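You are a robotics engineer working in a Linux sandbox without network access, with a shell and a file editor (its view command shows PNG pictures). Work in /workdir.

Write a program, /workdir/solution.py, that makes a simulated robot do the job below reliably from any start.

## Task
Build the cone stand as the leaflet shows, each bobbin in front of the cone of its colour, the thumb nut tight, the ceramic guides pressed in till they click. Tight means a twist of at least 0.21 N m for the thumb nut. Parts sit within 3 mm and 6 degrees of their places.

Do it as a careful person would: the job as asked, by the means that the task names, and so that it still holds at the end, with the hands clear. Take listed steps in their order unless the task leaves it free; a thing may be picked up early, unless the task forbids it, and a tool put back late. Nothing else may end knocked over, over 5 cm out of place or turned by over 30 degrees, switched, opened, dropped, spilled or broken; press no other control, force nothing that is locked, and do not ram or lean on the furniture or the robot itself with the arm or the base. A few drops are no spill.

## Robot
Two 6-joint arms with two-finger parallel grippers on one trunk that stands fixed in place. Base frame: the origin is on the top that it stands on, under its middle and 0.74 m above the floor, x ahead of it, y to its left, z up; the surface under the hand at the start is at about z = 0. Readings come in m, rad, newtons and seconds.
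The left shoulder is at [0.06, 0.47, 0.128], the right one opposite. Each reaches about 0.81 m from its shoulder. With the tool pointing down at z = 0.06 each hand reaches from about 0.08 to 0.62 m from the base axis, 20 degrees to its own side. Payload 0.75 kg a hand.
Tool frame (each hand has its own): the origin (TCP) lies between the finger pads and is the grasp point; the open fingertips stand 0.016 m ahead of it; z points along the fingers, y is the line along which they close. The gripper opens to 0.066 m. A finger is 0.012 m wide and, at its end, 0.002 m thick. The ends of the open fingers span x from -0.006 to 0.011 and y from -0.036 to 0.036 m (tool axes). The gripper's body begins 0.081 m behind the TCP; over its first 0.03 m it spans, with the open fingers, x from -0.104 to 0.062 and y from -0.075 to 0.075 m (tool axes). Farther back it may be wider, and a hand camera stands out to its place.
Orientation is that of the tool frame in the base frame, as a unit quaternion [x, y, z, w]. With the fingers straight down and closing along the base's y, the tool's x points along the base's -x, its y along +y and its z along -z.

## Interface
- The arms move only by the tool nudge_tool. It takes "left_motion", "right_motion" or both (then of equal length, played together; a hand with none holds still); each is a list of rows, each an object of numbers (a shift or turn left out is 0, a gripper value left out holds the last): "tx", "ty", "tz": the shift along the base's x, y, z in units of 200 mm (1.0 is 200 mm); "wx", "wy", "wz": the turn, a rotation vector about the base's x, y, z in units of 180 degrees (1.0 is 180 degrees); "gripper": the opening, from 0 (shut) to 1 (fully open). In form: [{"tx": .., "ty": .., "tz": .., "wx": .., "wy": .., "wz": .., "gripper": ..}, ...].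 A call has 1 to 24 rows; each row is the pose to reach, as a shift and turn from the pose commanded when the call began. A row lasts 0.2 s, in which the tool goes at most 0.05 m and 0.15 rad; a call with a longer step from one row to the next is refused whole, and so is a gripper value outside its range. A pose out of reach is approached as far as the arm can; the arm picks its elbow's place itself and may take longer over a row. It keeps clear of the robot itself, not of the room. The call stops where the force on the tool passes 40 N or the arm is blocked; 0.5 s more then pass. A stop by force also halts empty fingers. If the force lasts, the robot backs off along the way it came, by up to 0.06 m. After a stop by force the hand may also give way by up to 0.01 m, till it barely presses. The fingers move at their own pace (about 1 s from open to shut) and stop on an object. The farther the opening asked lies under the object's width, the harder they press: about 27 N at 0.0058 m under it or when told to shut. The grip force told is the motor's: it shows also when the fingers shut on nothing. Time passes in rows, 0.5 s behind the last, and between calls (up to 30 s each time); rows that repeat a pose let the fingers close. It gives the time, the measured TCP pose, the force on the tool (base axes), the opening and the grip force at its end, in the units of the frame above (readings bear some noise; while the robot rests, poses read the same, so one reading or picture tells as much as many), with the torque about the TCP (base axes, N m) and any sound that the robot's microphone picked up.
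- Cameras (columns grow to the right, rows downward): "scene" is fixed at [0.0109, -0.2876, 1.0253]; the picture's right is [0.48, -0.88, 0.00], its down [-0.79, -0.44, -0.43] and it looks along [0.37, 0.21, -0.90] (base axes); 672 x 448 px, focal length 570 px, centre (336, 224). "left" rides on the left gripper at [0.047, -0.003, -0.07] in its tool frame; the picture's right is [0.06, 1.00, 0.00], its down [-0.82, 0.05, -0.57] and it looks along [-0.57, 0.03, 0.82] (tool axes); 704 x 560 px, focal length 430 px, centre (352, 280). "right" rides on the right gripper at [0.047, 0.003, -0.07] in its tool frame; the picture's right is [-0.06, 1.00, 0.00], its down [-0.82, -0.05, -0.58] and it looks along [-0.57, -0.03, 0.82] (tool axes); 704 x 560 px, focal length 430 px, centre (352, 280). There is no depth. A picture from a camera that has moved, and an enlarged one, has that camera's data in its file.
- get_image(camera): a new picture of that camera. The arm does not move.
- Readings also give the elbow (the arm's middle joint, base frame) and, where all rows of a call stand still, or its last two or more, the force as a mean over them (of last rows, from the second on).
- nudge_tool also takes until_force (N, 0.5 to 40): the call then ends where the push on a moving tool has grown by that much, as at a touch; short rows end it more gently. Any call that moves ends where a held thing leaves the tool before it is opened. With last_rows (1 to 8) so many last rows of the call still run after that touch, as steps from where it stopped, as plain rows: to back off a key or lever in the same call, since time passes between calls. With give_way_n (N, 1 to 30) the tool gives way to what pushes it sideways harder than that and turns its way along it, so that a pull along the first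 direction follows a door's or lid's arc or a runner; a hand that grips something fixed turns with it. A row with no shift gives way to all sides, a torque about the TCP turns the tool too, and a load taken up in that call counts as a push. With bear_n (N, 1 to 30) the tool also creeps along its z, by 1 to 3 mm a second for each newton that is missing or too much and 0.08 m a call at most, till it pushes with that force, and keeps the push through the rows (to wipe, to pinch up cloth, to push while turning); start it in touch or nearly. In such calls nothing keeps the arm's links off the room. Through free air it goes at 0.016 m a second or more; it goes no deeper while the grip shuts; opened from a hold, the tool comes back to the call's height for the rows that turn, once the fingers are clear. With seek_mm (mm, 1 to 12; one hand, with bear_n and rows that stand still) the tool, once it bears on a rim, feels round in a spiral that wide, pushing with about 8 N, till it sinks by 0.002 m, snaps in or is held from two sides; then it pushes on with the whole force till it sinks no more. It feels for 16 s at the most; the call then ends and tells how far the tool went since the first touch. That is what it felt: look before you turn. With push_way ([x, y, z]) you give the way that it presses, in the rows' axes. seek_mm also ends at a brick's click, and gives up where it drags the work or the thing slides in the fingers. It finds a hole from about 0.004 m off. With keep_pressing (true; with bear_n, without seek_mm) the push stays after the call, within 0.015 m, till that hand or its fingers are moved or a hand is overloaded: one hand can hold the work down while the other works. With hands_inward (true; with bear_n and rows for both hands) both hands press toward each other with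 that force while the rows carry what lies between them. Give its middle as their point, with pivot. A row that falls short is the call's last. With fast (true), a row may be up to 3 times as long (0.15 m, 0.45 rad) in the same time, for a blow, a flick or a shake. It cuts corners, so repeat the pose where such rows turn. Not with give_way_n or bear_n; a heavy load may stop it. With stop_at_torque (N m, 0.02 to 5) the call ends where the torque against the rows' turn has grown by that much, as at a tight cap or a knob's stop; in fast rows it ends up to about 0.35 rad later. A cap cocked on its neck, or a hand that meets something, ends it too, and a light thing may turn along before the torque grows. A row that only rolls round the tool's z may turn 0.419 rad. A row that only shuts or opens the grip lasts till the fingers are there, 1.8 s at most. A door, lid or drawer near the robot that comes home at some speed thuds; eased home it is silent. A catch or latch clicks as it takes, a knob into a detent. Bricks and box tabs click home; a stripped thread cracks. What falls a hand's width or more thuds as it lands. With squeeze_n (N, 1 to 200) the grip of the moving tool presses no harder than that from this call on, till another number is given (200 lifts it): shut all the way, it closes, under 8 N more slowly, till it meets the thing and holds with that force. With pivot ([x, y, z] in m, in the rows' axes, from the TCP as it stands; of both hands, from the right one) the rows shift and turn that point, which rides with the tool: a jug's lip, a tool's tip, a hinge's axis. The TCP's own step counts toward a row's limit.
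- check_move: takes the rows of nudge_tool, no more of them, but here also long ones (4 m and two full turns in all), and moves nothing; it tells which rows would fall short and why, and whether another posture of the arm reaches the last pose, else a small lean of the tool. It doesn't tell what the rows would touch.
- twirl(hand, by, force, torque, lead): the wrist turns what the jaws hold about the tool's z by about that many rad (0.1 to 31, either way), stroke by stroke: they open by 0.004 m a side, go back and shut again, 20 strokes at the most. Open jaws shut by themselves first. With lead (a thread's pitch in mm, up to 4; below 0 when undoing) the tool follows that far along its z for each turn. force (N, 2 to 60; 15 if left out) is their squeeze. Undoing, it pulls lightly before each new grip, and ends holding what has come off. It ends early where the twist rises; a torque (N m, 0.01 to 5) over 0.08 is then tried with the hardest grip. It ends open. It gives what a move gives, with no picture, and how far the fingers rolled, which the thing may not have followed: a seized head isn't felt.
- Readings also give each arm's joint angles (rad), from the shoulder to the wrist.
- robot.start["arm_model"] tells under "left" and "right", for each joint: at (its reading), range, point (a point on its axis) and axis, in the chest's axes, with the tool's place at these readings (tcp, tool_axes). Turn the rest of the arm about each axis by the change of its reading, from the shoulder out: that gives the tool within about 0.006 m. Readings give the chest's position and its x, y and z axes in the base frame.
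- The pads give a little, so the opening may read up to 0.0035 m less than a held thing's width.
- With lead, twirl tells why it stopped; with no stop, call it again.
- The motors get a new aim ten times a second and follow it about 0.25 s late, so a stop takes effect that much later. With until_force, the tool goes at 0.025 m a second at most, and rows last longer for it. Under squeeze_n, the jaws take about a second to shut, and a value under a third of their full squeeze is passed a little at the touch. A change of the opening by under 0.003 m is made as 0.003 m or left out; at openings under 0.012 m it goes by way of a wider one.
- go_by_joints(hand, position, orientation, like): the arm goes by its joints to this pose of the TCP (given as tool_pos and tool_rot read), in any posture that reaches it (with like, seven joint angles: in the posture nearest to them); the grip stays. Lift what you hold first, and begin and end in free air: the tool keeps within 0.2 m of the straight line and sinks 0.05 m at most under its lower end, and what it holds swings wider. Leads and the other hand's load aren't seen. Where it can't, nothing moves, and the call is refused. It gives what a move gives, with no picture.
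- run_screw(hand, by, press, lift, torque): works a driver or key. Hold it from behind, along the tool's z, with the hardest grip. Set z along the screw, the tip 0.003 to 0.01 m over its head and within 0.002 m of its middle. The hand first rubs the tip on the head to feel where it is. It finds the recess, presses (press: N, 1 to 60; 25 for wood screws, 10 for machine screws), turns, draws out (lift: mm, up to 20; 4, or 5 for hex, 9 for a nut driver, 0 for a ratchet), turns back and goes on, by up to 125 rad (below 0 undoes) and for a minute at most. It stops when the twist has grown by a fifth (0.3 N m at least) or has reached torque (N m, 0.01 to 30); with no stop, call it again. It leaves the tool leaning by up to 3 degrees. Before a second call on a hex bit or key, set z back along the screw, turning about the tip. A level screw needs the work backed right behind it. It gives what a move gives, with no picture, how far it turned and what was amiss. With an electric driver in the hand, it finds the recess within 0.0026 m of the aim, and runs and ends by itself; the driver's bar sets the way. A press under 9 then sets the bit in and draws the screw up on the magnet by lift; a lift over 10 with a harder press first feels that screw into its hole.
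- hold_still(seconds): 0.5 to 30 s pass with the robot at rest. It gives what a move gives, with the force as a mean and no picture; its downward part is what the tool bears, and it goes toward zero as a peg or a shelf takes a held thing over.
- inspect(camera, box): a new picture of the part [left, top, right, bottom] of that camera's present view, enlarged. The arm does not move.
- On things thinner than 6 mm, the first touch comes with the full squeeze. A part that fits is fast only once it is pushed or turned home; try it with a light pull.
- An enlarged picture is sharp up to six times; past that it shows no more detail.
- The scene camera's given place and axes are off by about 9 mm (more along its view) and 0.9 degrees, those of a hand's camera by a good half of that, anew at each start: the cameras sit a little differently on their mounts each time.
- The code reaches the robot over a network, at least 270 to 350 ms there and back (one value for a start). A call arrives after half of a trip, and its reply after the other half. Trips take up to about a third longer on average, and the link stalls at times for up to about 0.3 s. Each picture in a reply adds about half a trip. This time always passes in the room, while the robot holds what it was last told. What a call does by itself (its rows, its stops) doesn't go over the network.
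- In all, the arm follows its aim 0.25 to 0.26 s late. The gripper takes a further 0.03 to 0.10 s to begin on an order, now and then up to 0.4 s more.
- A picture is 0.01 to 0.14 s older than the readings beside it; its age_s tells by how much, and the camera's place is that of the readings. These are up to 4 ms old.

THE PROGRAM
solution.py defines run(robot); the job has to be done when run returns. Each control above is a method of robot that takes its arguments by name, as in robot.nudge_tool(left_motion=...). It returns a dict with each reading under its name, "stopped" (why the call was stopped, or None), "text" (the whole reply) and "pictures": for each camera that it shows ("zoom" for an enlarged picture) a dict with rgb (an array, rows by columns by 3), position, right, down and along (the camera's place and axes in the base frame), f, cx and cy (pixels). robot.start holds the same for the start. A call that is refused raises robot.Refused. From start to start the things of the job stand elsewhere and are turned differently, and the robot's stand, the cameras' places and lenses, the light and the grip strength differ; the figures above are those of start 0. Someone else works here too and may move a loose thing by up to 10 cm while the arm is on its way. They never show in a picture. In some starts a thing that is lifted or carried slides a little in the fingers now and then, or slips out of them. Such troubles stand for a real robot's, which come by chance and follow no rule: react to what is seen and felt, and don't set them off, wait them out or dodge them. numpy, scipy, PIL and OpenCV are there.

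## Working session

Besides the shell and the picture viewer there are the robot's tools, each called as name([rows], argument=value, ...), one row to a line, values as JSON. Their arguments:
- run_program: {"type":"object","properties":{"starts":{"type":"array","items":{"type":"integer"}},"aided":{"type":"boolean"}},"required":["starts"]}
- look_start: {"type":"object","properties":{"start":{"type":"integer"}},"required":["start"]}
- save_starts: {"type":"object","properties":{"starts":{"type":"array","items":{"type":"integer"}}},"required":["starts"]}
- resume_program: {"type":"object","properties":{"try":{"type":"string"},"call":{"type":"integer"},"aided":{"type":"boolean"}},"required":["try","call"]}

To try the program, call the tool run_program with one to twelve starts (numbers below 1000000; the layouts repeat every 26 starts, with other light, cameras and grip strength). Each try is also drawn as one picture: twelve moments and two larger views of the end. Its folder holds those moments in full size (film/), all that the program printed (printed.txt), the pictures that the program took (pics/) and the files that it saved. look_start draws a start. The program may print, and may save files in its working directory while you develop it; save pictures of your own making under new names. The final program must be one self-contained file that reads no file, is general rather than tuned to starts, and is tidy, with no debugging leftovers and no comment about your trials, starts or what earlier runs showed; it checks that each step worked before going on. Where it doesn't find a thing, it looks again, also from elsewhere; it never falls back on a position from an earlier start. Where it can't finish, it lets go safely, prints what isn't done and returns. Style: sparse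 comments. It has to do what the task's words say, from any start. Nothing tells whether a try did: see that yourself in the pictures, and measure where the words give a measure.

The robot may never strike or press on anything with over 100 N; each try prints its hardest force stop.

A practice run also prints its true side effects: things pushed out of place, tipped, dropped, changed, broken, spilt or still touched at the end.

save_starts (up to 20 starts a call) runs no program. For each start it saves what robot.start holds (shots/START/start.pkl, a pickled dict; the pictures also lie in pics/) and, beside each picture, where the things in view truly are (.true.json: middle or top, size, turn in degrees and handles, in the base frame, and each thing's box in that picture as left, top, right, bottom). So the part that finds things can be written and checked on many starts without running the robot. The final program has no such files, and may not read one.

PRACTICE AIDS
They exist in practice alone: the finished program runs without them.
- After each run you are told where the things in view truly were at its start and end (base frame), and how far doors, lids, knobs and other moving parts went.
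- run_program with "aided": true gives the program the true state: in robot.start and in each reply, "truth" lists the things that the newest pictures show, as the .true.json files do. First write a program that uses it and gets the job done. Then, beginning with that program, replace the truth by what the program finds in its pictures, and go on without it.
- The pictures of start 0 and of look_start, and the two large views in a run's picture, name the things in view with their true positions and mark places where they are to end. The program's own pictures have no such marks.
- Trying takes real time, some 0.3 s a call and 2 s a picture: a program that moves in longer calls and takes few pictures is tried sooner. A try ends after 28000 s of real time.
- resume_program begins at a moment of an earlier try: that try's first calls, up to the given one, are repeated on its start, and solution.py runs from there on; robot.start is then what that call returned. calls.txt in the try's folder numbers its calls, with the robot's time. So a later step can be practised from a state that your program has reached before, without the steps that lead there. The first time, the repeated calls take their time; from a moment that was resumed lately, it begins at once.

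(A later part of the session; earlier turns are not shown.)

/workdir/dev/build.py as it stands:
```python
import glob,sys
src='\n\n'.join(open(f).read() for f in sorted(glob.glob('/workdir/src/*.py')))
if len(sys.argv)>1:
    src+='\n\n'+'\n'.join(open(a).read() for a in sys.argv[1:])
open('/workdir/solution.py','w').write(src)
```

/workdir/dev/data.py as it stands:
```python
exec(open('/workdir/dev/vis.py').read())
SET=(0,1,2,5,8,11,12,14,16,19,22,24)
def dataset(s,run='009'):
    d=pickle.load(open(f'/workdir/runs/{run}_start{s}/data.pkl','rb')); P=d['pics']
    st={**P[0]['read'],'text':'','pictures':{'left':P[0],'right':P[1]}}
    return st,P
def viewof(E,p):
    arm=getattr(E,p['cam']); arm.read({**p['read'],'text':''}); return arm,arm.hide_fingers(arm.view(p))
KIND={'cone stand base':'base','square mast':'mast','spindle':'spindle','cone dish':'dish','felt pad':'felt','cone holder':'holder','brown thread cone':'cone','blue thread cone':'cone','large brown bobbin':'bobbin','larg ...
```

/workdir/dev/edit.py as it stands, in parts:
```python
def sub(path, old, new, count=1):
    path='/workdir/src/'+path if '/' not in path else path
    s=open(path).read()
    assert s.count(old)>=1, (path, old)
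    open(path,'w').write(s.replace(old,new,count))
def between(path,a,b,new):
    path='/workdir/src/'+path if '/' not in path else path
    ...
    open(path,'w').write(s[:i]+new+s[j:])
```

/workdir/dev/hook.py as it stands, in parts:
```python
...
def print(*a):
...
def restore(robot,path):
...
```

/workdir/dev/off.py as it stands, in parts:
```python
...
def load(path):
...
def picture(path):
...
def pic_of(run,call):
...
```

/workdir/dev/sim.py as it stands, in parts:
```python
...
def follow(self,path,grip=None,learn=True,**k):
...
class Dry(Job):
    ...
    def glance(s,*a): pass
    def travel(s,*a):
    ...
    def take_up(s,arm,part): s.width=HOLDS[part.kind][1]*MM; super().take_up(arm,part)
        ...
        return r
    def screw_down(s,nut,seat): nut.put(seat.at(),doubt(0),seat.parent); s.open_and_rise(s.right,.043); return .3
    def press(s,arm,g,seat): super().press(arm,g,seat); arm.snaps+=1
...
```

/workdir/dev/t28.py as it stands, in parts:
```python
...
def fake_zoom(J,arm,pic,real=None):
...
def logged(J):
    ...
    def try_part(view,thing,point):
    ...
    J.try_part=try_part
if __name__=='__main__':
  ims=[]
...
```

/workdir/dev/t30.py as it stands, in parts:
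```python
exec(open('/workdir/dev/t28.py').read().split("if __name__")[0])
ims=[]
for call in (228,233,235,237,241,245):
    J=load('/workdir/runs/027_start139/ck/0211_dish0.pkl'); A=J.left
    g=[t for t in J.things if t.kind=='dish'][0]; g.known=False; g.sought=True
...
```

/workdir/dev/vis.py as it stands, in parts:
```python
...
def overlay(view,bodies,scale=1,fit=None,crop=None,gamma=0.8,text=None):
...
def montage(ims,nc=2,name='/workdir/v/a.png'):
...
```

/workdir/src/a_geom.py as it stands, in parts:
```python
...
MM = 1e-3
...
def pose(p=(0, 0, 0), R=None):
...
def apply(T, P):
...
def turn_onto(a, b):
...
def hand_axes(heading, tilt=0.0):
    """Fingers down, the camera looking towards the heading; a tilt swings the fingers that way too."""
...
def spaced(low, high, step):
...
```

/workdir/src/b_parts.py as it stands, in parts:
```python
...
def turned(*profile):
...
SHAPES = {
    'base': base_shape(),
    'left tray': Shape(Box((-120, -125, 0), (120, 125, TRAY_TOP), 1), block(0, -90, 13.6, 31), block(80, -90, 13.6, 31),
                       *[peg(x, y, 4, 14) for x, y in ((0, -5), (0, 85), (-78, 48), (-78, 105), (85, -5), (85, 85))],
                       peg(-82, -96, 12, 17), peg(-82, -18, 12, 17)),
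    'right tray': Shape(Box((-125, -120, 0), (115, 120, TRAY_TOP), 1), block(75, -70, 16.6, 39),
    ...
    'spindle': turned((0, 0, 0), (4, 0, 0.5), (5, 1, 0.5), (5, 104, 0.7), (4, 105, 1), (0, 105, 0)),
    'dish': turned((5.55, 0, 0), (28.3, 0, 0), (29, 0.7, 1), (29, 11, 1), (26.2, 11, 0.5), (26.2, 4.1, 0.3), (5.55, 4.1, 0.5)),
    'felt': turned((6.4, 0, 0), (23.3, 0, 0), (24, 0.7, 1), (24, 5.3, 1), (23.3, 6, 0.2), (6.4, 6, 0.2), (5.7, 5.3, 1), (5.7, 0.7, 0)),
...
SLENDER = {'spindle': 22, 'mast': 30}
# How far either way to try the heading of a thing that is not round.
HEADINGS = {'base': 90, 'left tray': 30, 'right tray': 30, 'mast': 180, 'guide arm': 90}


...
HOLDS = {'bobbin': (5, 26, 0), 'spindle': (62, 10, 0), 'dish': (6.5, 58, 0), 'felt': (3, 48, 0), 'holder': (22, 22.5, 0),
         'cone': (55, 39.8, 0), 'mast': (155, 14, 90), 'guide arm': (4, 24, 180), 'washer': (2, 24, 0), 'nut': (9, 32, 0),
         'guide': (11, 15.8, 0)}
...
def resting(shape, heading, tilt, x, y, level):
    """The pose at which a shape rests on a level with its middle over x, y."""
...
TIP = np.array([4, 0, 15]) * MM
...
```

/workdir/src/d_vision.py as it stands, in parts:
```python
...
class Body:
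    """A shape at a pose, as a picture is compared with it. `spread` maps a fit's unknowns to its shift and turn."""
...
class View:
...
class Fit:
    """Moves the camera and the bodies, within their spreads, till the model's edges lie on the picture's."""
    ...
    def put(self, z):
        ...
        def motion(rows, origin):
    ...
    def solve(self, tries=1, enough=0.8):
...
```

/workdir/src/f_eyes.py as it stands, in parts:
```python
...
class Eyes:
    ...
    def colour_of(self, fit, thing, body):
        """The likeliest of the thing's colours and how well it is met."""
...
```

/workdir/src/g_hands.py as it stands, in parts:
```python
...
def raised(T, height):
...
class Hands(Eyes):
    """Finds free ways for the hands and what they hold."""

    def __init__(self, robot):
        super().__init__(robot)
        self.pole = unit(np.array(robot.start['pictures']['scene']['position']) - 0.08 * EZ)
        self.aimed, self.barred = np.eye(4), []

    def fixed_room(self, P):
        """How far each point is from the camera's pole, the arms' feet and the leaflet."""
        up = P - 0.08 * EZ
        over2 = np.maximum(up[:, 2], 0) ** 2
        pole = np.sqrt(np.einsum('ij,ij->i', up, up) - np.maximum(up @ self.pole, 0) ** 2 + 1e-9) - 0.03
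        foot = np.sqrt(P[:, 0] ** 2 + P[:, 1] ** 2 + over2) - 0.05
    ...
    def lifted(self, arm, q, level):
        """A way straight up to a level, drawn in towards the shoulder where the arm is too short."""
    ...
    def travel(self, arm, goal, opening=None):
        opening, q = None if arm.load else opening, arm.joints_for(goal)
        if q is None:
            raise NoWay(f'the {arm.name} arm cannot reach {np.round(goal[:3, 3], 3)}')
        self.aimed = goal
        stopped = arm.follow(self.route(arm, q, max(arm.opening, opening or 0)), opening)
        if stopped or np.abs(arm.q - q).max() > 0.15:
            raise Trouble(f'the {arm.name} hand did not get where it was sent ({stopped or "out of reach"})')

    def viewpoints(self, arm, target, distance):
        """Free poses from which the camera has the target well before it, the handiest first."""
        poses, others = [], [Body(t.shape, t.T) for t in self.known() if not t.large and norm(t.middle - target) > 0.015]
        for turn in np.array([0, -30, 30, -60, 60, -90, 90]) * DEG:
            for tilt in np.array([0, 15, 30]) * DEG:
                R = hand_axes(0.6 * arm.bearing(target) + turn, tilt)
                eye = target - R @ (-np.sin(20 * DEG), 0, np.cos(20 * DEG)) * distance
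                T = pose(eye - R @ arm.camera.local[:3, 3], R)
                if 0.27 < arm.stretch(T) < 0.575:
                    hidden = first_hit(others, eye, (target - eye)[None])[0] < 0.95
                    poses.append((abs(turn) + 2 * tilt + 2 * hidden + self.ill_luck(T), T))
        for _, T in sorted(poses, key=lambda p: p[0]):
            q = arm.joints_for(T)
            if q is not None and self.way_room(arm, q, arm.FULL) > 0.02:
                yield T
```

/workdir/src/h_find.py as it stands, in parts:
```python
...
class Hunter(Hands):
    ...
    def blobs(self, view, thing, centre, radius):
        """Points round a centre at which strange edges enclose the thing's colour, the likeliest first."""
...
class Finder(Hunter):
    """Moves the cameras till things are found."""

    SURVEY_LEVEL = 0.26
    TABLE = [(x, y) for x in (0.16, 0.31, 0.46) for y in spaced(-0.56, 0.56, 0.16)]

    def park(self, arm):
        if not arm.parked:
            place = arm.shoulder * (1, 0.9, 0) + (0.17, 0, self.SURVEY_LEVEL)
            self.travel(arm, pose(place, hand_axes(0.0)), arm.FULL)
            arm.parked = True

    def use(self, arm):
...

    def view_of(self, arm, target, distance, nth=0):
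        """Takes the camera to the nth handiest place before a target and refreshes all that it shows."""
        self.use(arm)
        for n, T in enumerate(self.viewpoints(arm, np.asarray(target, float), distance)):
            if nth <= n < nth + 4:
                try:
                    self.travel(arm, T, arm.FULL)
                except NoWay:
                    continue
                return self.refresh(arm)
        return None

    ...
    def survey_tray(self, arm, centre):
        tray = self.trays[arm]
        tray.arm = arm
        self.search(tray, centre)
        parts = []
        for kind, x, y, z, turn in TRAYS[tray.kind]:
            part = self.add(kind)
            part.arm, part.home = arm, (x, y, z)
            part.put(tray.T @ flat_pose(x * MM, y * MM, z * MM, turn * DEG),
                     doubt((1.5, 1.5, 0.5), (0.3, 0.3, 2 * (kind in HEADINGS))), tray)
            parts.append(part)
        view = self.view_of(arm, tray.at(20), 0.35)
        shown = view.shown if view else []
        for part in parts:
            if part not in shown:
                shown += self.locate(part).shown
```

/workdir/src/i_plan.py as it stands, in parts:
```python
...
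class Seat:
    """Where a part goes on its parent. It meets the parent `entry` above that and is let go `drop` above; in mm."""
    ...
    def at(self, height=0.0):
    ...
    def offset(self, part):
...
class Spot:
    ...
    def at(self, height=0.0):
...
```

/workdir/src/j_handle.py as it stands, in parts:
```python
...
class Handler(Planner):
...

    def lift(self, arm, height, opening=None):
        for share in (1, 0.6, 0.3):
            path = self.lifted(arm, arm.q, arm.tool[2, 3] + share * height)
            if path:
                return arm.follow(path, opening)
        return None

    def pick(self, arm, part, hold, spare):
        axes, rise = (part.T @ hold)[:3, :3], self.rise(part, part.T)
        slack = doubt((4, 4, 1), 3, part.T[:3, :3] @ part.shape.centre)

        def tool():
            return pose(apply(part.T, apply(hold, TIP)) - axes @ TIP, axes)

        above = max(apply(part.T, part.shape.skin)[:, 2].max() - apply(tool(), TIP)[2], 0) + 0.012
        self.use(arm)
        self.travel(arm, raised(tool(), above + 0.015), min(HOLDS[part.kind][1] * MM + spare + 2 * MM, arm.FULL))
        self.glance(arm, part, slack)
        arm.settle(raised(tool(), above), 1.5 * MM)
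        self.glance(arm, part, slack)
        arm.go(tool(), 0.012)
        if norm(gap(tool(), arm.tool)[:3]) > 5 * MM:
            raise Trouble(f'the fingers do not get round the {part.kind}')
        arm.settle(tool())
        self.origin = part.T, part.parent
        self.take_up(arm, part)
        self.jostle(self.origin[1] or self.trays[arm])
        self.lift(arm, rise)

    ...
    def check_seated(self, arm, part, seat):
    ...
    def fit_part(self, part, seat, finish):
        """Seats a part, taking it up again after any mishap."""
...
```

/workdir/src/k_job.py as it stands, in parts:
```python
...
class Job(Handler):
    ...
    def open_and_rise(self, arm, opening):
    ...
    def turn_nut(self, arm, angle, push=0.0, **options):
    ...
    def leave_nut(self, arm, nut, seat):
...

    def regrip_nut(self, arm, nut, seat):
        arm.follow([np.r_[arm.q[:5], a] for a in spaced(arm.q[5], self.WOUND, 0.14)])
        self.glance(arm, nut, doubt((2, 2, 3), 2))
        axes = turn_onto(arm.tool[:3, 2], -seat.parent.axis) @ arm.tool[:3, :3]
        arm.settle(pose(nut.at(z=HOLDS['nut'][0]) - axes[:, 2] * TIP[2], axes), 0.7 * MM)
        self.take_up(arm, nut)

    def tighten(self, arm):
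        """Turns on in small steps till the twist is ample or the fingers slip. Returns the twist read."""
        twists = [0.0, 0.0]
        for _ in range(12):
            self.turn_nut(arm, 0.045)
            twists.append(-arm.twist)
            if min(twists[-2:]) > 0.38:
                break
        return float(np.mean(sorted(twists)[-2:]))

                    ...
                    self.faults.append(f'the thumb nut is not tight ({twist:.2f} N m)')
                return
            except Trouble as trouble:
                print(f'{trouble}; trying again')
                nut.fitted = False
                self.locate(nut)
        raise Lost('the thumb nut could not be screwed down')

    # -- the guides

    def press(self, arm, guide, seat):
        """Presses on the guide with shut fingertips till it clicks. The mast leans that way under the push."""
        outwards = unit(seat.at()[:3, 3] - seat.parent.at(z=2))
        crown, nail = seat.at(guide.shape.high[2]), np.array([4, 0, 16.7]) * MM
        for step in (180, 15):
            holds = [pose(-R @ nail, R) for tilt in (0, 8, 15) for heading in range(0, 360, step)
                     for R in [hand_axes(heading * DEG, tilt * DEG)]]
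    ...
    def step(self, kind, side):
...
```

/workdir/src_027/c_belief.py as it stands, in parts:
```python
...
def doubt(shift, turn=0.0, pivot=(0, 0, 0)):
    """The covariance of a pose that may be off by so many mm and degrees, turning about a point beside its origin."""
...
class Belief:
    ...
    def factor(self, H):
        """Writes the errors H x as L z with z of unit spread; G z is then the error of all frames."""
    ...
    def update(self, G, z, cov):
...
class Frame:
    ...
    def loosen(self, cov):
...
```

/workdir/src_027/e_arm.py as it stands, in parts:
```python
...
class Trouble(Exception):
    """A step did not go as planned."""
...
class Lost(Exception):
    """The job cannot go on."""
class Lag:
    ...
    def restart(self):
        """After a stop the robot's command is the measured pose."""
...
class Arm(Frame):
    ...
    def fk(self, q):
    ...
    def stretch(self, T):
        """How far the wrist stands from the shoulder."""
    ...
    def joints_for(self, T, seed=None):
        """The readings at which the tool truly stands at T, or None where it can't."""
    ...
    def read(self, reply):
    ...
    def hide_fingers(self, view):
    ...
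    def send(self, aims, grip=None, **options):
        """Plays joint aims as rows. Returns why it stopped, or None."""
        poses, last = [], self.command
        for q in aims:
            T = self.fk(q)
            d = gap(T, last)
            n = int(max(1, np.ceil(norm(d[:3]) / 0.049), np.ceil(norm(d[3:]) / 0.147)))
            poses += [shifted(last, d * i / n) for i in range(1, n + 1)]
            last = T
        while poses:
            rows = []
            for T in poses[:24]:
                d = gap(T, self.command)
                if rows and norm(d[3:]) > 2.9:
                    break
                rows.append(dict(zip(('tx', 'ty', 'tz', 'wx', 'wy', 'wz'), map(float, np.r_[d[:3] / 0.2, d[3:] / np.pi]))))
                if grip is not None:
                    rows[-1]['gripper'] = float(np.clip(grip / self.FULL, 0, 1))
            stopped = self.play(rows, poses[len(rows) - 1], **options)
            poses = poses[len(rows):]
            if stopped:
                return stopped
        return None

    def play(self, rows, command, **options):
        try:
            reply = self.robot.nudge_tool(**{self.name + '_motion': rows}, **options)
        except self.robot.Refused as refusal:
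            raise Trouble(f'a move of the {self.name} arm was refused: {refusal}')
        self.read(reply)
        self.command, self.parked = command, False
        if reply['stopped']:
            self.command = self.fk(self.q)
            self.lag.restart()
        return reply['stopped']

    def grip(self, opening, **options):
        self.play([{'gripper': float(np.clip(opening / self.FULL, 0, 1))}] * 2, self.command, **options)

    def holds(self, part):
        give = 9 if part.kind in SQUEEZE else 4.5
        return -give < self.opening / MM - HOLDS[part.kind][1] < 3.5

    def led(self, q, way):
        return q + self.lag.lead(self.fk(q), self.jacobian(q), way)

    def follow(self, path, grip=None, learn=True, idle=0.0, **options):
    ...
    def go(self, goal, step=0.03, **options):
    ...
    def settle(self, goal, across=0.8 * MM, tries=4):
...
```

```bash
cd /workdir
cat > /tmp/e4.py <<'E'
exec(open('/workdir/dev/edit.py').read())
sub('b_parts',"turned((5.55, 0, 0), (28.3, 0, 0), (29, 0.7, 1)","turned((5.55, 0, 0.5), (28.3, 0, 0), (29, 0.7, 1)")
sub('b_parts',"""# How far either way to try the heading of a thing that is not round.
HEADINGS = {'base': 90, 'left tray': 30, 'right tray': 30, 'mast': 180, 'guide arm': 90}
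""","""# How far either way to try the heading of a large thing.
HEADINGS = {'base': 90, 'left tray': 30, 'right tray': 30}
""")
sub('h_find',"2 * (kind in HEADINGS)","2 * (HOLDS[kind][2] > 0)")
sub('e_arm',"""    def grip(self, opening, **options):
""","""    def swing(self, q):
        \"\"\"Lets the robot find its own way by the joints.\"\"\"
        T = self.fk(q)
        try:
            self.read(self.robot.go_by_joints(hand=self.name, position=T[:3, 3].tolist(), like=np.insert(q, 2, 0).tolist(),
                                              orientation=Rotation.from_matrix(T[:3, :3]).as_quat().tolist()))
        except self.robot.Refused as refusal:
            raise Trouble(f'the {self.name} arm is stuck: {refusal}')
        self.command = self.fk(self.q)
        self.lag.restart()

    def grip(self, opening, **options):
""")
sub('g_hands',"""        if stopped or np.abs(arm.q - q).max() > 0.15:
            raise Trouble(f'the {arm.name} hand did not get where it was sent ({stopped or "out of reach"})')
""","""        if stopped:
            raise Trouble(f'the {arm.name} hand was stopped on its way: {stopped}')
        if np.abs(arm.q - q).max() > 0.15:
            self.lift(arm, 0.1)
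            arm.swing(arm.joints_for(self.rest_pose(arm)))
            raise Trouble(f'the {arm.name} hand did not get where it was sent')

    def lift(self, arm, height, opening=None):
        for share in (1, 0.6, 0.3):
            path = self.lifted(arm, arm.q, arm.tool[2, 3] + share * height)
            if path:
                return arm.follow(path, opening)
        return None

    def rest_pose(self, arm):
        return pose(arm.shoulder * (1, 0.9, 0) + (0.17, 0, self.REST_LEVEL), hand_axes(0.0))

    def park(self, arm):
        if not arm.parked:
            self.travel(arm, self.rest_pose(arm), arm.FULL)
            arm.parked = True

    def use(self, arm):
        \"\"\"Gets the other arm out of the way.\"\"\"
        self.park(self.left if arm is self.right else self.right)
""")
sub('g_hands','''what they hold."""

''','''what they hold."""

    REST_LEVEL = 0.26

''')
sub('g_hands',"if 0.27 < arm.stretch(T) < 0.575:","if 0.27 < arm.stretch(T) < 0.575 and T[0, 3] > 0.08:")
between('h_find',"    def park(self, arm):","    def view_of(","")
sub('h_find',"    SURVEY_LEVEL = 0.26\n","")
sub('h_find',"self.SURVEY_LEVEL","self.REST_LEVEL")
between('j_handle',"    def lift(self, arm, height","    def pick(","")
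between('k_job',"    def regrip_nut(","    def tighten(",'''    def nut_hold(self, arm, nut):
        axes = turn_onto(arm.tool[:3, 2], -nut.parent.axis) @ arm.tool[:3, :3]
        return pose(nut.at(z=HOLDS['nut'][0]) - axes[:, 2] * TIP[2], axes)

    def regrip_nut(self, arm, nut):
        arm.follow([np.r_[arm.q[:5], a] for a in spaced(arm.q[5], self.WOUND, 0.14)])
        self.glance(arm, nut, doubt((2, 2, 3), 2), doubt((4, 4, 8), 3))
        arm.settle(self.nut_hold(arm, nut), 0.7 * MM)
        self.take_up(arm, nut)

    def return_to_nut(self, arm, nut, seat):
        """Finds the top of the mast afresh. Where the nut is still on it, the open hand goes back over it."""
        seat.parent.loosen(doubt(0.5, (1.5, 1.5, 2)))
        nut.put(seat.at(0.005), doubt((0.5, 0.5, 4), 1), seat.parent)
        for nth in (0, 3, 6):
            view = self.view_of(arm, nut.middle, 0.2, nth)
            if view and nut in view.shown:
                self.travel(arm, raised(self.nut_hold(arm, nut), 0.035), 0.043)
                arm.go(self.nut_hold(arm, nut), 0.012)
                return True
        nut.known = nut.fitted = False
        return False

''')
between('k_job',"    def screw_down(","    # -- the guides",'''    def screw_down(self, arm, nut, seat):
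        """Returns the twist that the seated nut was given, less the wrist's own friction."""
        drags, twists = [0.05], []
        for _ in range(24):
            self.regrip_nut(arm, nut)
            if not self.turn_nut(arm, self.UNWOUND - arm.q[5], stop_at_torque=0.13):
                drags.append(-arm.twist)
            elif seat.offset(nut)[2] < 2.5 * MM:
                twists.append(self.tighten(arm) - np.median(drags))
            self.leave_nut(arm, nut, seat)
            if max(twists, default=0) > 0.26 or sum(t > 0.15 for t in twists) == 3:
                break
        self.open_and_rise(arm, 0.043)
        self.check_seated(arm, nut, seat)
        return max(twists, default=0)

    def fit_nut(self, nut, seat):
        arm = self.right
        for attempt in range(5):
            try:
                if not (attempt and self.return_to_nut(arm, nut, seat)):
                    self.fit_part(nut, seat, self.start_nut)
                twist = self.screw_down(arm, nut, seat)
                if twist < 0.21:
                    self.faults.append(f'the thumb nut is not tight ({twist:.2f} N m)')
                return
            except Trouble as trouble:
                print(f'{trouble}; trying again')
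                arm.load = None
                self.open_and_rise(arm, 0.05)
        raise Lost('the thumb nut could not be screwed down')

''')
E
python3 /tmp/e4.py; cat dev/edit.py; sed -i 's/def screw_down(s,nut,seat)/def screw_down(s,arm,nut,seat)/' dev/sim.py; export OMP_NUM_THREADS=1; python3 dev/sim.py n 0 2 16
```

```text
def sub(path, old, new, count=1):
    path='/workdir/src/'+path if '/' not in path else path
    s=open(path).read()
    assert s.count(old)>=1, (path, old)
    open(path,'w').write(s.replace(old,new,count))
def between(path,a,b,new):
    path='/workdir/src/'+path if '/' not in path else path
    s=open(path).read(); i=s.index(a); j=s.index(b,i) if b else len(s)
    open(path,'w').write(s[:i]+new+s[j:])Traceback (most recent call last):
  File "/tmp/e4.py", line 2, in <module>
    sub('b_parts',"turned((5.55, 0, 0), (28.3, 0, 0), (29, 0.7, 1)","turned((5.55, 0, 0.5), (28.3, 0, 0), (29, 0.7, 1)")
    ~~~^^^^^^^^^^^^^^^^^^^^^^^^^^^^^^^^^^^^^^^^^^^^^^^^^^^^^^^^^^^^^^^^^^^^^^^^^^^^^^^^^^^^^^^^^^^^^^^^^^^^^^^^^^^^^^^^^
  File "<string>", line 3, in sub
FileNotFoundError: [Errno 2] No such file or directory: '/workdir/src/b_parts'
Traceback (most recent call last):
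  File "/workdir/dev/sim.py", line 74, in <module>
    try: J.place_base(); OUT.append(f'c{J.base_cost(J.base.T):.2f}'); J.build()
                                                                      ~~~~~~~^^
  File "/workdir/src/k_job.py", line 306, in build
    self.step(*self.todo[0])
    ~~~~~~~~~^^^^^^^^^^^^^^^
  File "/workdir/src/k_job.py", line 297, in step
    self.fit_nut(part, seat)
    ~~~~~~~~~~~~^^^^^^^^^^^^
  File "/workdir/src/k_job.py", line 189, in fit_nut
    twist = self.screw_down(nut, seat)
TypeError: Dry.screw_down() missing 1 required positional argument: 'seat'
```

```bash
cd /workdir; sed -i "s#path='/workdir/src/'+path if#path='/workdir/src/'+path.replace('.py','')+'.py' if#" dev/edit.py; python3 /tmp/e4.py;  export OMP_NUM_THREADS=1; python3 dev/sim.py n 0 2 16
```

```text
2 17s slide168 c0.57 bob8 bob-0 spi15 spi15 dis23 dis23 fel23 fel15 hol23 hol60 con23 con23 mas-0 gui-0 was8 nut-0 gui-0 gui8
16 20s slide112 c0.57 bob15 bob-0 spi15 spi15 dis15 dis23 fel15 fel23 hol23 hol23 con23 con30 mas-0 gui8 was8 nut-0 gui15 gui-0
```

```bash
cd /workdir; cat > dev/x1.py <<'E'
def run(robot):
    job=restore(robot,'/workdir/runs/027_start139/ck/0211_dish0.pkl')
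    for a in job.arms:
        a.read(robot.start); a.command=a.fk(a.q); a.lag.restart(); a.load=None
    d=[t for t in job.things if t.kind=='dish'][0]
    d.put(resting(d.shape,0,0,.29,-.03,.014),doubt(5,5)); d.known=False
    job.todo=job.todo[:1]; job.square_up=job.audit=lambda:None
    try:
        for kind,side in job.todo: Job.step.__closure__ and job.fit_part(d,Seat(job.placed['spindle',0],0,0,17.9,87.1,0),job.release)
    except (Trouble,Lost) as e: print('Stopped',e)
E
python3 dev/build.py dev/hook.py dev/x1.py
```

```text
(no output)
```

resume_program(try="027_start139", call=226)

```text
start 139: the program crashed; ended at 444 s after 2 calls; force stops 0; side effects: none; picture: runs/029_start139/film.png
truly, at the start (base frame, m): cone stand base middle [0.342, -0.068, 0.021], turned -92.0 degrees; square mast middle [0.435, -0.4, 0.121], turned -90.0 degrees; spindle middle [0.335, 0.144, 0.062], turned 75.0 degrees; cone dish middle [0.391, 0.345, 0.015], turned 173.0 degrees; felt pad middle [0.274, 0.234, 0.02], turned 75.0 degrees; cone holder middle [0.31, 0.352, 0.027], turned 75.0 degrees; brown thread cone middle [0.439, 0.204, 0.05], turned 75.0 degrees; large brown bobbin middle [0.36, -0.415, 0.015], turned 90.0 degrees; spindle middle [0.412, 0.123, 0.062], turned 75.0 degrees; cone dish middle [0.357, 0.226, 0.015], turned 75.0 degrees; felt pad middle [0.254, 0.159, 0.02], turned 75.0 degrees; cone holder middle [0.295, 0.297, 0.027], turned 75.0 degrees; blue thread cone middle [0.462, 0.291, 0.05], turned 75.0 degrees; large blue bobbin middle [0.374, -0.354, 0.015], turned 128.0 degrees; guide arm middle [0.285, -0.33, 0.022], turned -90.0 degrees; thick washer middle [0.43, -0.325, 0.019], turned 90.0 degrees
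truly, at the end (base frame, m): cone stand base middle [0.224, -0.062, 0.021], turned -163.0 degrees; square mast middle [0.435, -0.4, 0.121], turned -90.0 degrees; spindle middle [0.292, -0.052, 0.067], turned 58.0 degrees; felt pad middle [0.274, 0.235, 0.02], turned 75.0 degrees; cone holder middle [0.31, 0.353, 0.027], turned 75.0 degrees; brown thread cone middle [0.438, 0.204, 0.05], turned 75.0 degrees; large brown bobbin middle [0.236, -0.012, 0.02], turned 102.0 degrees; spindle middle [0.162, -0.092, 0.067], turned 49.0 degrees; cone dish middle [0.237, -0.015, 0.027], turned 104.0 degrees; felt pad middle [0.253, 0.16, 0.02], turned 75.0 degrees; cone holder middle [0.295, 0.298, 0.027], turned 75.0 degrees; blue thread cone middle [0.462, 0.291, 0.05], turned 75.0 degrees; large blue bobbin middle [0.186, -0.027, 0.02], turned -156.0 degrees; guide arm middle [0.285, -0.33, 0.022], turned -90.0 degrees; thick washer middle [0.43, -0.325, 0.019], turned 90.0 degrees; thumb nut middle [0.43, -0.255, 0.018], turned 90.0 degrees
Traceback (most recent call last):
  File "solution.py", line 2631, in run
    for kind,side in job.todo: Job.step.__closure__ and job.fit_part(d,Seat(job.placed['spindle',0],0,0,17.9,87.1,0),job.release)
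                                                        ~~~~~~~~~~~~^^^^^^^^^^^^^^^^^^^^^^^^^^^^^^^^^^^^^^^^^^^^^^^^^^^^^^^^^^^^^
  File "solution.py", line 2115, in fit_part
    arm = self.worker if self.worker.load else self.fetch(part, seat)
                                               ~~~~~~~~~~^^^^^^^^^^^^
  File "solution.py", line 2095, in fetch
    self.locate(part)
    ~~~~~~~~~~~^^^^^^
  File "solution.py", line 1643, in locate
    if view and (thing in view.shown or self.look_round(view, thing)):
                                        ~~~~~~~~~~~~~~~^^^^^^^^^^^^^
  File "solution.py", line 1620, in look_round
    if self.hunt(view, thing, thing.middle, 0.12 if thing.large else 0.16):
       ~~~~~~~~~^^^^^^^^^^^^^^^^^^^^^^^^^^^^^^^^^^^^^^^^^^^^^^^^^^^^^^^^^^
  File "solution.py", line 2515, in <lambda>
    old=getattr(cls,name); setattr(cls,name,lambda self,*a,**k:f(old,self,*a,**k))
                                                               ~^^^^^^^^^^^^^^^^^
  File "solution.py", line 2550, in _
    if not thing.large: _register(); pickle.dump((self,self.things.index(thing),centre,radius,view.T,self.arm_of(view).name,view.rgb,view.f,view.c),open(f'ck/{self.robot.n:04d}_hunt{self.things.index(thing)}.pk','wb'))
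                                     ~~~~~~~~~~~^^^^^^^^^^^^^^^^^^^^^^^^^^^^^^^^^^^^^^^^^^^^^^^^^^^^^^^^^^^^^^^^^^^^^^^^^^^^^^^^^^^^^^^^^^^^^^^^^^^^^^^^^^^^^^^^^^^^^^^^^^^^^^^^^^^^^^^^^^^^^^^^^^^^^^^^^^^^^^^^^^^^^^^^^^
AttributeError: Can't get local object 'run.<locals>.<lambda>'
```

```bash
cd /workdir; cat > dev/x1.py <<'E'
def run(robot):
    job=restore(robot,'/workdir/runs/027_start139/ck/0211_dish0.pkl')
    for a in job.arms:
        a.read(robot.start); a.command=a.fk(a.q); a.lag.restart(); a.load=None
    d=[t for t in job.things if t.kind=='dish'][0]
    d.put(resting(d.shape,0,0,.29,-.03,.014),doubt(5,5)); d.known=False
    try: job.fit_part(d,Seat(job.placed['spindle',0],0,0,17.9,87.1,0),job.release)
    except (Trouble,Lost) as e: print('Stopped',e)
E
python3 dev/build.py dev/hook.py dev/x1.py
```

```text
(no output)
```

resume_program(try="027_start139", call=226)

```text
start 139: the program ran to its end; ended at 1259 s after 272 calls; force stops 0; side effects: none; picture: runs/030_start139/film.png
truly, at the start (base frame, m): cone stand base middle [0.342, -0.068, 0.021], turned -92.0 degrees; square mast middle [0.435, -0.4, 0.121], turned -90.0 degrees; spindle middle [0.335, 0.144, 0.062], turned 75.0 degrees; cone dish middle [0.391, 0.345, 0.015], turned 173.0 degrees; felt pad middle [0.274, 0.234, 0.02], turned 75.0 degrees; cone holder middle [0.31, 0.352, 0.027], turned 75.0 degrees; brown thread cone middle [0.439, 0.204, 0.05], turned 75.0 degrees; large brown bobbin middle [0.36, -0.415, 0.015], turned 90.0 degrees; spindle middle [0.412, 0.123, 0.062], turned 75.0 degrees; cone dish middle [0.357, 0.226, 0.015], turned 75.0 degrees; felt pad middle [0.254, 0.159, 0.02], turned 75.0 degrees; cone holder middle [0.295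, 0.297, 0.027], turned 75.0 degrees; blue thread cone middle [0.462, 0.291, 0.05], turned 75.0 degrees; large blue bobbin middle [0.374, -0.354, 0.015], turned 128.0 degrees; guide arm middle [0.285, -0.33, 0.022], turned -90.0 degrees; thick washer middle [0.43, -0.325, 0.019], turned 90.0 degrees
truly, at the end (base frame, m): cone stand base middle [0.224, -0.062, 0.021], turned -163.0 degrees; square mast middle [0.435, -0.4, 0.121], turned -90.0 degrees; spindle middle [0.292, -0.052, 0.067], turned 58.0 degrees; cone dish middle [0.391, 0.345, 0.015], turned 173.0 degrees; felt pad middle [0.274, 0.235, 0.02], turned 75.0 degrees; cone holder middle [0.31, 0.353, 0.027], turned 75.0 degrees; brown thread cone middle [0.438, 0.204, 0.05], turned 75.0 degrees; spindle middle [0.162, -0.092, 0.067], turned 49.0 degrees; cone dish middle [0.237, -0.015, 0.027], turned 104.0 degrees; felt pad middle [0.253, 0.16, 0.02], turned 75.0 degrees; cone holder middle [0.295, 0.298, 0.027], turned 75.0 degrees; blue thread cone middle [0.462, 0.291, 0.05], turned 75.0 degrees; large blue bobbin middle [0.186, -0.027, 0.02], turned -156.0 degrees; guide arm middle [0.285, -0.33, 0.022], turned -90.0 degrees; thick washer middle [0.43, -0.325, 0.019], turned 90.0 degrees; thumb nut middle [0.43, -0.255, 0.018], turned 90.0 degrees
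[483] Stopped the dish is nowhere to be seen
```

```bash
cd /workdir; grep -v "go miss" runs/030_start139/log.txt | head -70 | cut -c1-200 | sed 's/np.float64//g'; ls runs/030_start139/ck | head -20
```

```text
  [213] track 0.78 z1.7 0.9s base76 left81 righ92 wash63 nut66 spin77 spin68 MISS bobbin -0.03
   [214] trials dish n3 1.8s [((0.34), 180), ((0.25), 165)]
   [214] trials dish n6 1.4s [((0.31), 154)]
   [214] try_part dish at [244. -26.  20.] 6.6s
   [215] trials dish n4 1.6s [((0.24), 86)]
   [215] trials dish n6 0.9s []
   [215] try_part dish at [262.  14.  20.] 4.2s
   [216] trials dish n6 2.2s []
   [216] trials dish n6 1.4s []
   [216] try_part dish at [220. -54.  20.] 5.2s
  [216] not found dish
  [218] track 0.74 z1.3 1.0s base72 left83 righ86 mast63 nut61 spin74 MISS bobbin -0.03 MISS washer 0.39
   [219] trials dish n5 2.2s [((0.46), 165)]
   [219] trials dish n2 0.5s [((0.39), 165)]
   [219] try_part dish at [232. -14.  20.] 5.0s
   [220] trials dish n6 2.2s []
   [220] trials dish n6 1.0s []
   [220] try_part dish at [264.   6.  20.] 4.9s
   [221] trials dish n4 2.0s [((0.32), 90), ((0.29), 90), ((0.2), 93), ((0.14), 93)]
   [221] trials dish n6 1.4s []
   [221] try_part dish at [224. -50.  20.] 5.2s
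  [221] not found dish
  [223] track 0.77 z1.8 0.9s base73 left86 righ91 bobb69 mast83 wash53 nut72 guid61 spin79 spin83 MISS bobbin -0.01
   [224] trials dish n2 0.8s [((0.25), 174)]
   [224] trials dish n4 1.0s [((0.3), 162)]
   [224] try_part dish at [234. -14.  20.] 4.2s
   [225] trials dish n6 2.1s []
   [225] trials dish n3 0.7s []
   [225] try_part dish at [206.  10.  20.] 4.5s
   [226] trials dish n6 2.5s []
   [226] trials dish n1 0.2s []
   [226] try_part dish at [212. -44.  20.] 4.5s
  [226] not found dish
  [228] track 0.79 z1.1 0.8s base74 left82 righ80 bobb70 guid72 spin78 spin81 felt83 felt60 MISS bobbin 0.02
   [229] trials dish n2 1.1s [((0.27), 169), ((0.2), 18)]
   [229] trials dish n6 1.3s [((0.4), 164)]
   [229] try_part dish at [236. -16.  20.] 4.9s
   [230] trials dish n4 1.7s []
   [230] trials dish n6 1.1s []
   [230] try_part dish at [200.  -8.  20.] 4.6s
   [231] trials dish n5 2.6s []
   [231] trials dish n5 1.0s []
   [231] try_part dish at [228. -52.  20.] 5.7s
  [231] not found dish
  [233] track 0.78 z1.0 0.6s base77 left85 righ91 bobb66 wash65 nut64 guid63 spin78 spin78 MISS bobbin -0.03
   [234] trials dish n2 0.7s [((0.36), 173), ((0.36), 180), ((0.21), 6)]
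   [234] trials dish n4 0.7s [((0.51), 163)]
   [234] try_part dish at [234. -16.  20.] 3.7s
   [235] trials dish n3 1.1s [((0.45), 96), ((0.29), 90), ((0.28), 84), ((0.23), 90)]
   [235] trials dish n4 0.6s []
   [235] try_part dish at [260.  18.  20.] 3.5s
   [236] trials dish n6 2.4s []
   [236] trials dish n6 1.3s []
   [236] try_part dish at [210. -44.  20.] 5.2s
  [236] not found dish
  [238] track 0.78 z0.7 0.7s base76 righ90 mast87 wash53 nut71 guid61 spin80 spin85 MISS bobbin 0.05
   [239] trials dish n6 2.8s []
   [239] trials dish n6 1.5s []
   [239] try_part dish at [234. -44.  20.] 6.3s
   [240] trials dish n0 0.0s []
   [240] trials dish n6 0.4s []
   [240] try_part dish at [480. -82.  20.] 1.1s
   [241] trials dish n3 0.8s []
   [241] trials dish n6 0.9s []
   [241] try_part dish at [266.   2.  20.] 3.0s
  [241] not found dish
  [243] track 0.81 z1.1 0.5s base70 left90 bobb78 felt83 cone84 MISS bobbin 0.02
   [244] trials dish n2 0.6s [((0.37), 163)]
   [244] trials dish n6 1.1s [((0.12), 172)]
   [244] try_part dish at [242.  -0.  20.] 3.6s
0213_hunt13.pk
0218_hunt13.pk
0223_hunt13.pk
0228_hunt13.pk
0233_hunt13.pk
0238_hunt13.pk
0243_hunt13.pk
0248_hunt13.pk
0253_hunt13.pk
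0258_hunt13.pk
0263_hunt13.pk
0269_hunt13.pk
0274_hunt13.pk
0276_hunt13.pk
0282_hunt13.pk
0287_hunt13.pk
0292_hunt13.pk
0298_hunt13.pk
0303_hunt13.pk
0308_hunt13.pk
```

```bash
cd /workdir; export OMP_NUM_THREADS=1; head -3 runs/030_start139/calls.txt; ls runs/030_start139/pics | head -8; cat >> dev/off.py <<'E'
def hunt_state(path):
    m=types.ModuleType('sol'); m.__dict__.update(globals())
    class Rec:
        def __setstate__(s,d): s.__dict__.update(d)
    m.Rec=Rec; sys.modules['sol']=m
    J,i,centre,radius,T,name,rgb,f,c=pickle.load(open(path,'rb'))
    for t in J.things: t.shape=SHAPES[t.kind]
    A=getattr(J,name); v=A.hide_fingers(View({'rgb':rgb,'f':f,'cx':c[0]+.5,'cy':c[1]+.5},A.camera))
    return J,A,J.things[i],centre,radius,v
E
cat > dev/t31.py <<'E'
exec(open('/workdir/dev/t28.py').read().split("if __name__")[0])
ims=[]; run='030_start139'
for n in (218,223,228,233,243,248):
    J,A,g,centre,radius,v=hunt_state(f'/workdir/runs/{run}/ck/{n:04d}_hunt13.pk'); g.known=False
    fake_zoom(J,A,None,picture(pic_of(run,n+1-211))); logged(J)
    r=J.try_part(v,g,next(J.blobs(v,g,np.array(centre),radius)))
    if r:
        f=r[0][3]; f.put(f.z); b=f.bodies[0]; print(b.support,b.seen,b.weakest,f.view.f,f.view.floor,J.colour_of(f,g,b),apply(b.T,g.shape.centre)*1e3)
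        ims.append(overlay(f.view,f.bodies,.7,f))
montage(ims,3)
E
python3 dev/t31.py
```

```text
1 1.9 s nudge_tool
2 3.8 s nudge_tool
3 4.1 s get_image
270_left.json
270_left.png
271_zoom.json
271_zoom.png
272_zoom.json
272_zoom.png
273_zoom.json
273_zoom.pngTraceback (most recent call last):
  File "/workdir/dev/t31.py", line 5, in <module>
    fake_zoom(J,A,None,picture(pic_of(run,n+1-211))); logged(J)
                               ~~~~~~^^^^^^^^^^^^^
  File "<string>", line 16, in pic_of
ValueError: 8 is not in list
```

```bash
cd /workdir; export OMP_NUM_THREADS=1; cat >> dev/off.py <<'E'
def pic_of(run,call):
    calls=[int(l.split()[0]) for l in open(f'/workdir/runs/{run}/calls.txt') if 'get_image' in l or 'inspect' in l]
    pics=sorted(glob.glob(f'/workdir/runs/{run}/pics/*.png'),key=lambda p:int(p.split('/')[-1].split('_')[0]))
    return pics[calls.index(call)-len(calls)]
E
sed -i 's/n+1-211/n+1+15/' dev/t31.py; python3 dev/t31.py
```

```text
   part at [232. -14.  20.] 6.2s [(0.46, 165), (0.39, 165)]
0.624900216939067 128.0 0.5690389020674601 1104.9 0.009422828257083894 ('black', 0.9368113439023813) [234.58 -16.1   26.07]
   part at [234. -14.  20.] 5.3s [(0.3, 162), (0.25, 174)]
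0.464848591367683 150.0 0.3475086739859253 1739.9 0.009622450917959213 ('black', 0.9705945057544187) [234.12 -15.37  28.16]
   part at [236. -16.  20.] 4.3s [(0.4, 164), (0.27, 169), (0.2, 18)]
0.5598739307267797 151.0 0.5150808047102936 1739.9 0.008692601323127746 ('black', 0.9815684070631576) [232.88 -15.61  28.8 ]
   part at [234. -16.  20.] 3.8s [(0.51, 163), (0.36, 173), (0.36, 180), (0.21, 6)]
0.6667693783821866 148.5 0.5955050207277024 1425.0 0.009835922718048097 ('black', 0.9214913754307258) [234.53 -16.14  25.76]
   part at [242.  -0.  20.] 4.4s [(0.37, 163), (0.12, 172)]
0.5276097205967064 147.5 0.4357815033147048 1627.2 0.009764786809682846 ('black', 0.9803358526629141) [234.46 -16.23  25.76]
   part at [218.  -4.  20.] 5.8s [(0.3, 90), (0.28, 170), (0.23, 11), (0.23, 180)]
0.3117405203444401 123.5 0.2699668592394491 1552.6 0.010515020042657853 ('black', 0.9833569457543261) [216.2   -7.    40.93]
```

View /workdir/v/a.png

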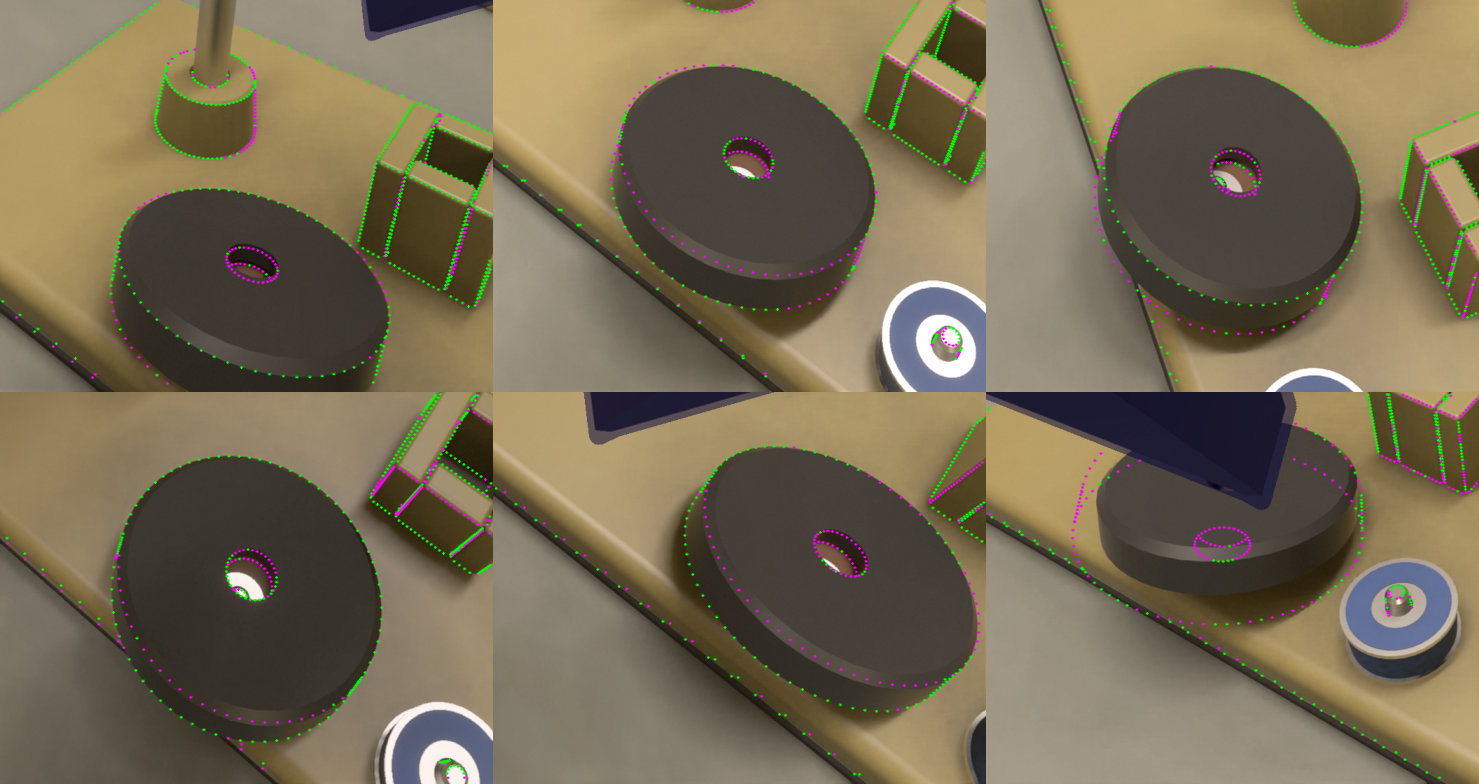

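```bash
cd /workdir; export OMP_NUM_THREADS=1; cat > dev/t32.py <<'E'
exec(open('/workdir/dev/t28.py').read().split("if __name__")[0])
run='030_start139'; S=[]
for n in (218,223,228,233,243):
    J,A,g,centre,radius,v=hunt_state(f'/workdir/runs/{run}/ck/{n:04d}_hunt13.pk'); g.known=False
    fake_zoom(J,A,None,picture(pic_of(run,n+16)))
    f=J.try_part(v,g,next(J.blobs(v,g,np.array(centre),radius)))[0][3]; f.put(f.z); S.append((J,g,f.view,f.bodies[0].T.copy()))
for cr,cz,h in [(.7,.7,5.55),(1.5,1.5,5.55),(2,2,5.55),(2.5,2.5,5.55),(3,3,5.55),(2,1.5,5.55),(2.5,2,5.55),(2,2,5.4),(2,2,5.7)]:
    sh=turned((h, 0, 0.5), (29-cr, 0, 0.5), (29, cz, 1), (29, 11, 1), (26.2, 11, 0.5), (26.2, 4.1, 0.3), (h, 4.1, 0.5)); out=[]
    for J,g,v,T in S:
        g.shape=sh; g.put(T,doubt(1.5,3,T[:3,:3]@sh.centre)); v.T=v.camera.T
        L,G=J.belief.factor(g.motion(T[:3,3])); f=Fit(v,[Body(sh,T,L)],0*L).solve(4,.95); out.append(f.score)
    print(cr,cz,h,np.array(out),np.mean(out))
E
python3 dev/t32.py
```

```text
0.7 0.7 5.55 [0.55 0.61 0.57 0.61 0.59] 0.5877748601952855
1.5 1.5 5.55 [0.64 0.63 0.61 0.7  0.63] 0.6426894304371935
2 2 5.55 [0.89 0.89 0.87 0.87 0.88] 0.8798341906931334
2.5 2.5 5.55 [0.65 0.67 0.6  0.64 0.63] 0.6375715725165261
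3 3 5.55 [0.54 0.55 0.51 0.57 0.55] 0.5454994180576807
2 1.5 5.55 [0.67 0.68 0.66 0.74 0.66] 0.6826382682420217
2.5 2 5.55 [0.74 0.74 0.71 0.73 0.73] 0.7280028260071358
2 2 5.4 [0.86 0.85 0.82 0.81 0.87] 0.8428467042410915
2 2 5.7 [0.87 0.87 0.85 0.86 0.88] 0.8633614532433336
```

```bash
cd /workdir; python3 - <<'E'
exec(open('/workdir/dev/edit.py').read())
sub('b_parts',"turned((5.55, 0, 0.5), (28.3, 0, 0), (29, 0.7, 1)","turned((5.55, 0, 0.5), (27, 0, 0.5), (29, 2, 1)")
E
python3 dev/build.py dev/hook.py dev/x1.py
```

```text
(no output)
```

resume_program(try="027_start139", call=226)

```text
start 139: the program ran to its end; ended at 552 s after 49 calls; force stops 0; side effects: none; picture: runs/031_start139/film.png
truly, at the start (base frame, m): cone stand base middle [0.342, -0.068, 0.021], turned -92.0 degrees; square mast middle [0.435, -0.4, 0.121], turned -90.0 degrees; spindle middle [0.335, 0.144, 0.062], turned 75.0 degrees; cone dish middle [0.391, 0.345, 0.015], turned 173.0 degrees; felt pad middle [0.274, 0.234, 0.02], turned 75.0 degrees; cone holder middle [0.31, 0.352, 0.027], turned 75.0 degrees; brown thread cone middle [0.439, 0.204, 0.05], turned 75.0 degrees; large brown bobbin middle [0.36, -0.415, 0.015], turned 90.0 degrees; spindle middle [0.412, 0.123, 0.062], turned 75.0 degrees; cone dish middle [0.357, 0.226, 0.015], turned 75.0 degrees; felt pad middle [0.254, 0.159, 0.02], turned 75.0 degrees; cone holder middle [0.295, 0.297, 0.027], turned 75.0 degrees; blue thread cone middle [0.462, 0.291, 0.05], turned 75.0 degrees; large blue bobbin middle [0.374, -0.354, 0.015], turned 128.0 degrees; guide arm middle [0.285, -0.33, 0.022], turned -90.0 degrees; thick washer middle [0.43, -0.325, 0.019], turned 90.0 degrees
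truly, at the end (base frame, m): cone stand base middle [0.224, -0.062, 0.021], turned -163.0 degrees; square mast middle [0.435, -0.4, 0.121], turned -90.0 degrees; spindle middle [0.292, -0.052, 0.067], turned 58.0 degrees; cone dish middle [0.391, 0.345, 0.015], turned 173.0 degrees; felt pad middle [0.274, 0.235, 0.02], turned 75.0 degrees; brown thread cone middle [0.438, 0.204, 0.05], turned 75.0 degrees; large brown bobbin middle [0.236, -0.012, 0.02], turned 102.0 degrees; spindle middle [0.162, -0.092, 0.067], turned 49.0 degrees; cone dish middle [0.292, -0.053, 0.038], turned -169.0 degrees; felt pad middle [0.253, 0.16, 0.02], turned 75.0 degrees; blue thread cone middle [0.462, 0.291, 0.05], turned 75.0 degrees; large blue bobbin middle [0.186, -0.027, 0.02], turned -156.0 degrees; guide arm middle [0.285, -0.33, 0.022], turned -90.0 degrees; thick washer middle [0.43, -0.325, 0.019], turned 90.0 degrees; thumb nut middle [0.43, -0.255, 0.018], turned 90.0 degrees; ceramic thread guide middle [0.36, -0.25, 0.019], turned 90.0 degrees
```

```bash
cd /workdir; grep -v "go miss" runs/031_start139/log.txt | head -70 | cut -c1-160 | sed 's/np.float64//g'
```

```text
  [213] track 0.79 z1.6 1.0s base77 left81 righ92 wash63 nut61 spin80 spin67 MISS bobbin -0.04
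   [214] trials dish n2 1.3s [((0.41), 165), ((0.28), 180), ((0.19), 11)]
   [214] trials dish n6 2.0s [((0.68), 164)]
   [214] try_part dish at [242. -24.  20.] 7.1s
  [214] FOUND dish [235. -16.  28.] tilt 164 black
    off [ 41.7 -50.    1.3] tilt 164.3
plan dish left Spot tilt -120 take -109 at [235. -16.  28.] 6.4s
  [216] track 0.76 z3.5 0.6s base74 righ85 bobb63 spin71 spin79 dish85
  [220] track 0.76 z1.5 0.5s base73 righ72 bobb65 bobb60 spin79 spin80 dish83
  223 grip 56.5
  [226] track 0.86 z1.5 0.6s base68 dish86 felt88 MISS left tray 0.34
  229 grip 64.5
  [232] track 0.76 z1.2 1.2s base75 left76 righ86 bobb71 bobb67 guid78 nut61 guid64 guid63 spin73 felt83 felt85 MISS dish 0.06
   [233] trials dish n2 0.7s [((0.87), 0), ((0.76), 0), ((0.37), 180), ((0.17), 176)]
   [233] try_part dish at [154. 103.  20.] 2.3s
  [233] FOUND dish [161.  85.   6.] tilt 0 black
    off [  83.4 -169.2  -32.5] tilt 0.4
plan dish left Seat tilt 23 take -13 at [161.  85.   6.] 1.1s
  [235] track 0.87 z1.8 0.6s base78 left80 dish92 MISS bobbin 0.34
  [237] track 0.87 z1.2 0.3s base80 left78 dish93
  242 grip 56.5
  [245] track 0.82 z1.6 0.4s base87 righ89 mast78 guid67 wash53 nut66 guid61 spin91 dish89
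  [247] track 0.81 z1.2 0.3s base83 righ88 mast85 guid71 wash54 nut69 guid68 spin80 dish86
    off [-0.   1.1 89.6] tilt 0.2
    off [ 0.9  0.1 88.7] tilt 0.2
    off [ 0.3 -1.1 94.2] tilt 0.1
    off [ 0.2 -0.7 91.2] tilt 0.2
    off [-0.  -0.2 79.8] tilt 0.0
  [253] track 0.77 z1.2 0.4s base79 righ87 mast79 guid71 wash53 nut68 guid67 guid66 spin55 dish90
    off [ 1.  -0.9 80.2] tilt 0.2
    off [ 1.  -0.9 80.2] tilt 0.2
  [255] track 0.68 z1.1 1.4s base68 righ57 guid67 nut60 dish71 MISS washer 0.37 MISS guide 0.33 MISS spindle 0.31 MISS mast 0.21 MISS guide -0.06
    off [ 0.4 -1.   1.7] tilt 0.4
  [257] track 0.67 z0.7 1.4s base74 righ56 guid66 nut61 dish74 MISS washer 0.36 MISS guide 0.33 MISS spindle 0.34 MISS mast 0.27 MISS guide 0.03
    off [ 0.6 -0.3  0.1] tilt 0.2
  258 grip 63.5
  [260] track 0.78 z2.1 0.8s base80 righ87 mast71 guid68 wash42 nut67 guid65 spin71 dish90 MISS guide 0.37
    off [ 0.3 -0.1 -0.2] tilt 0.4
```

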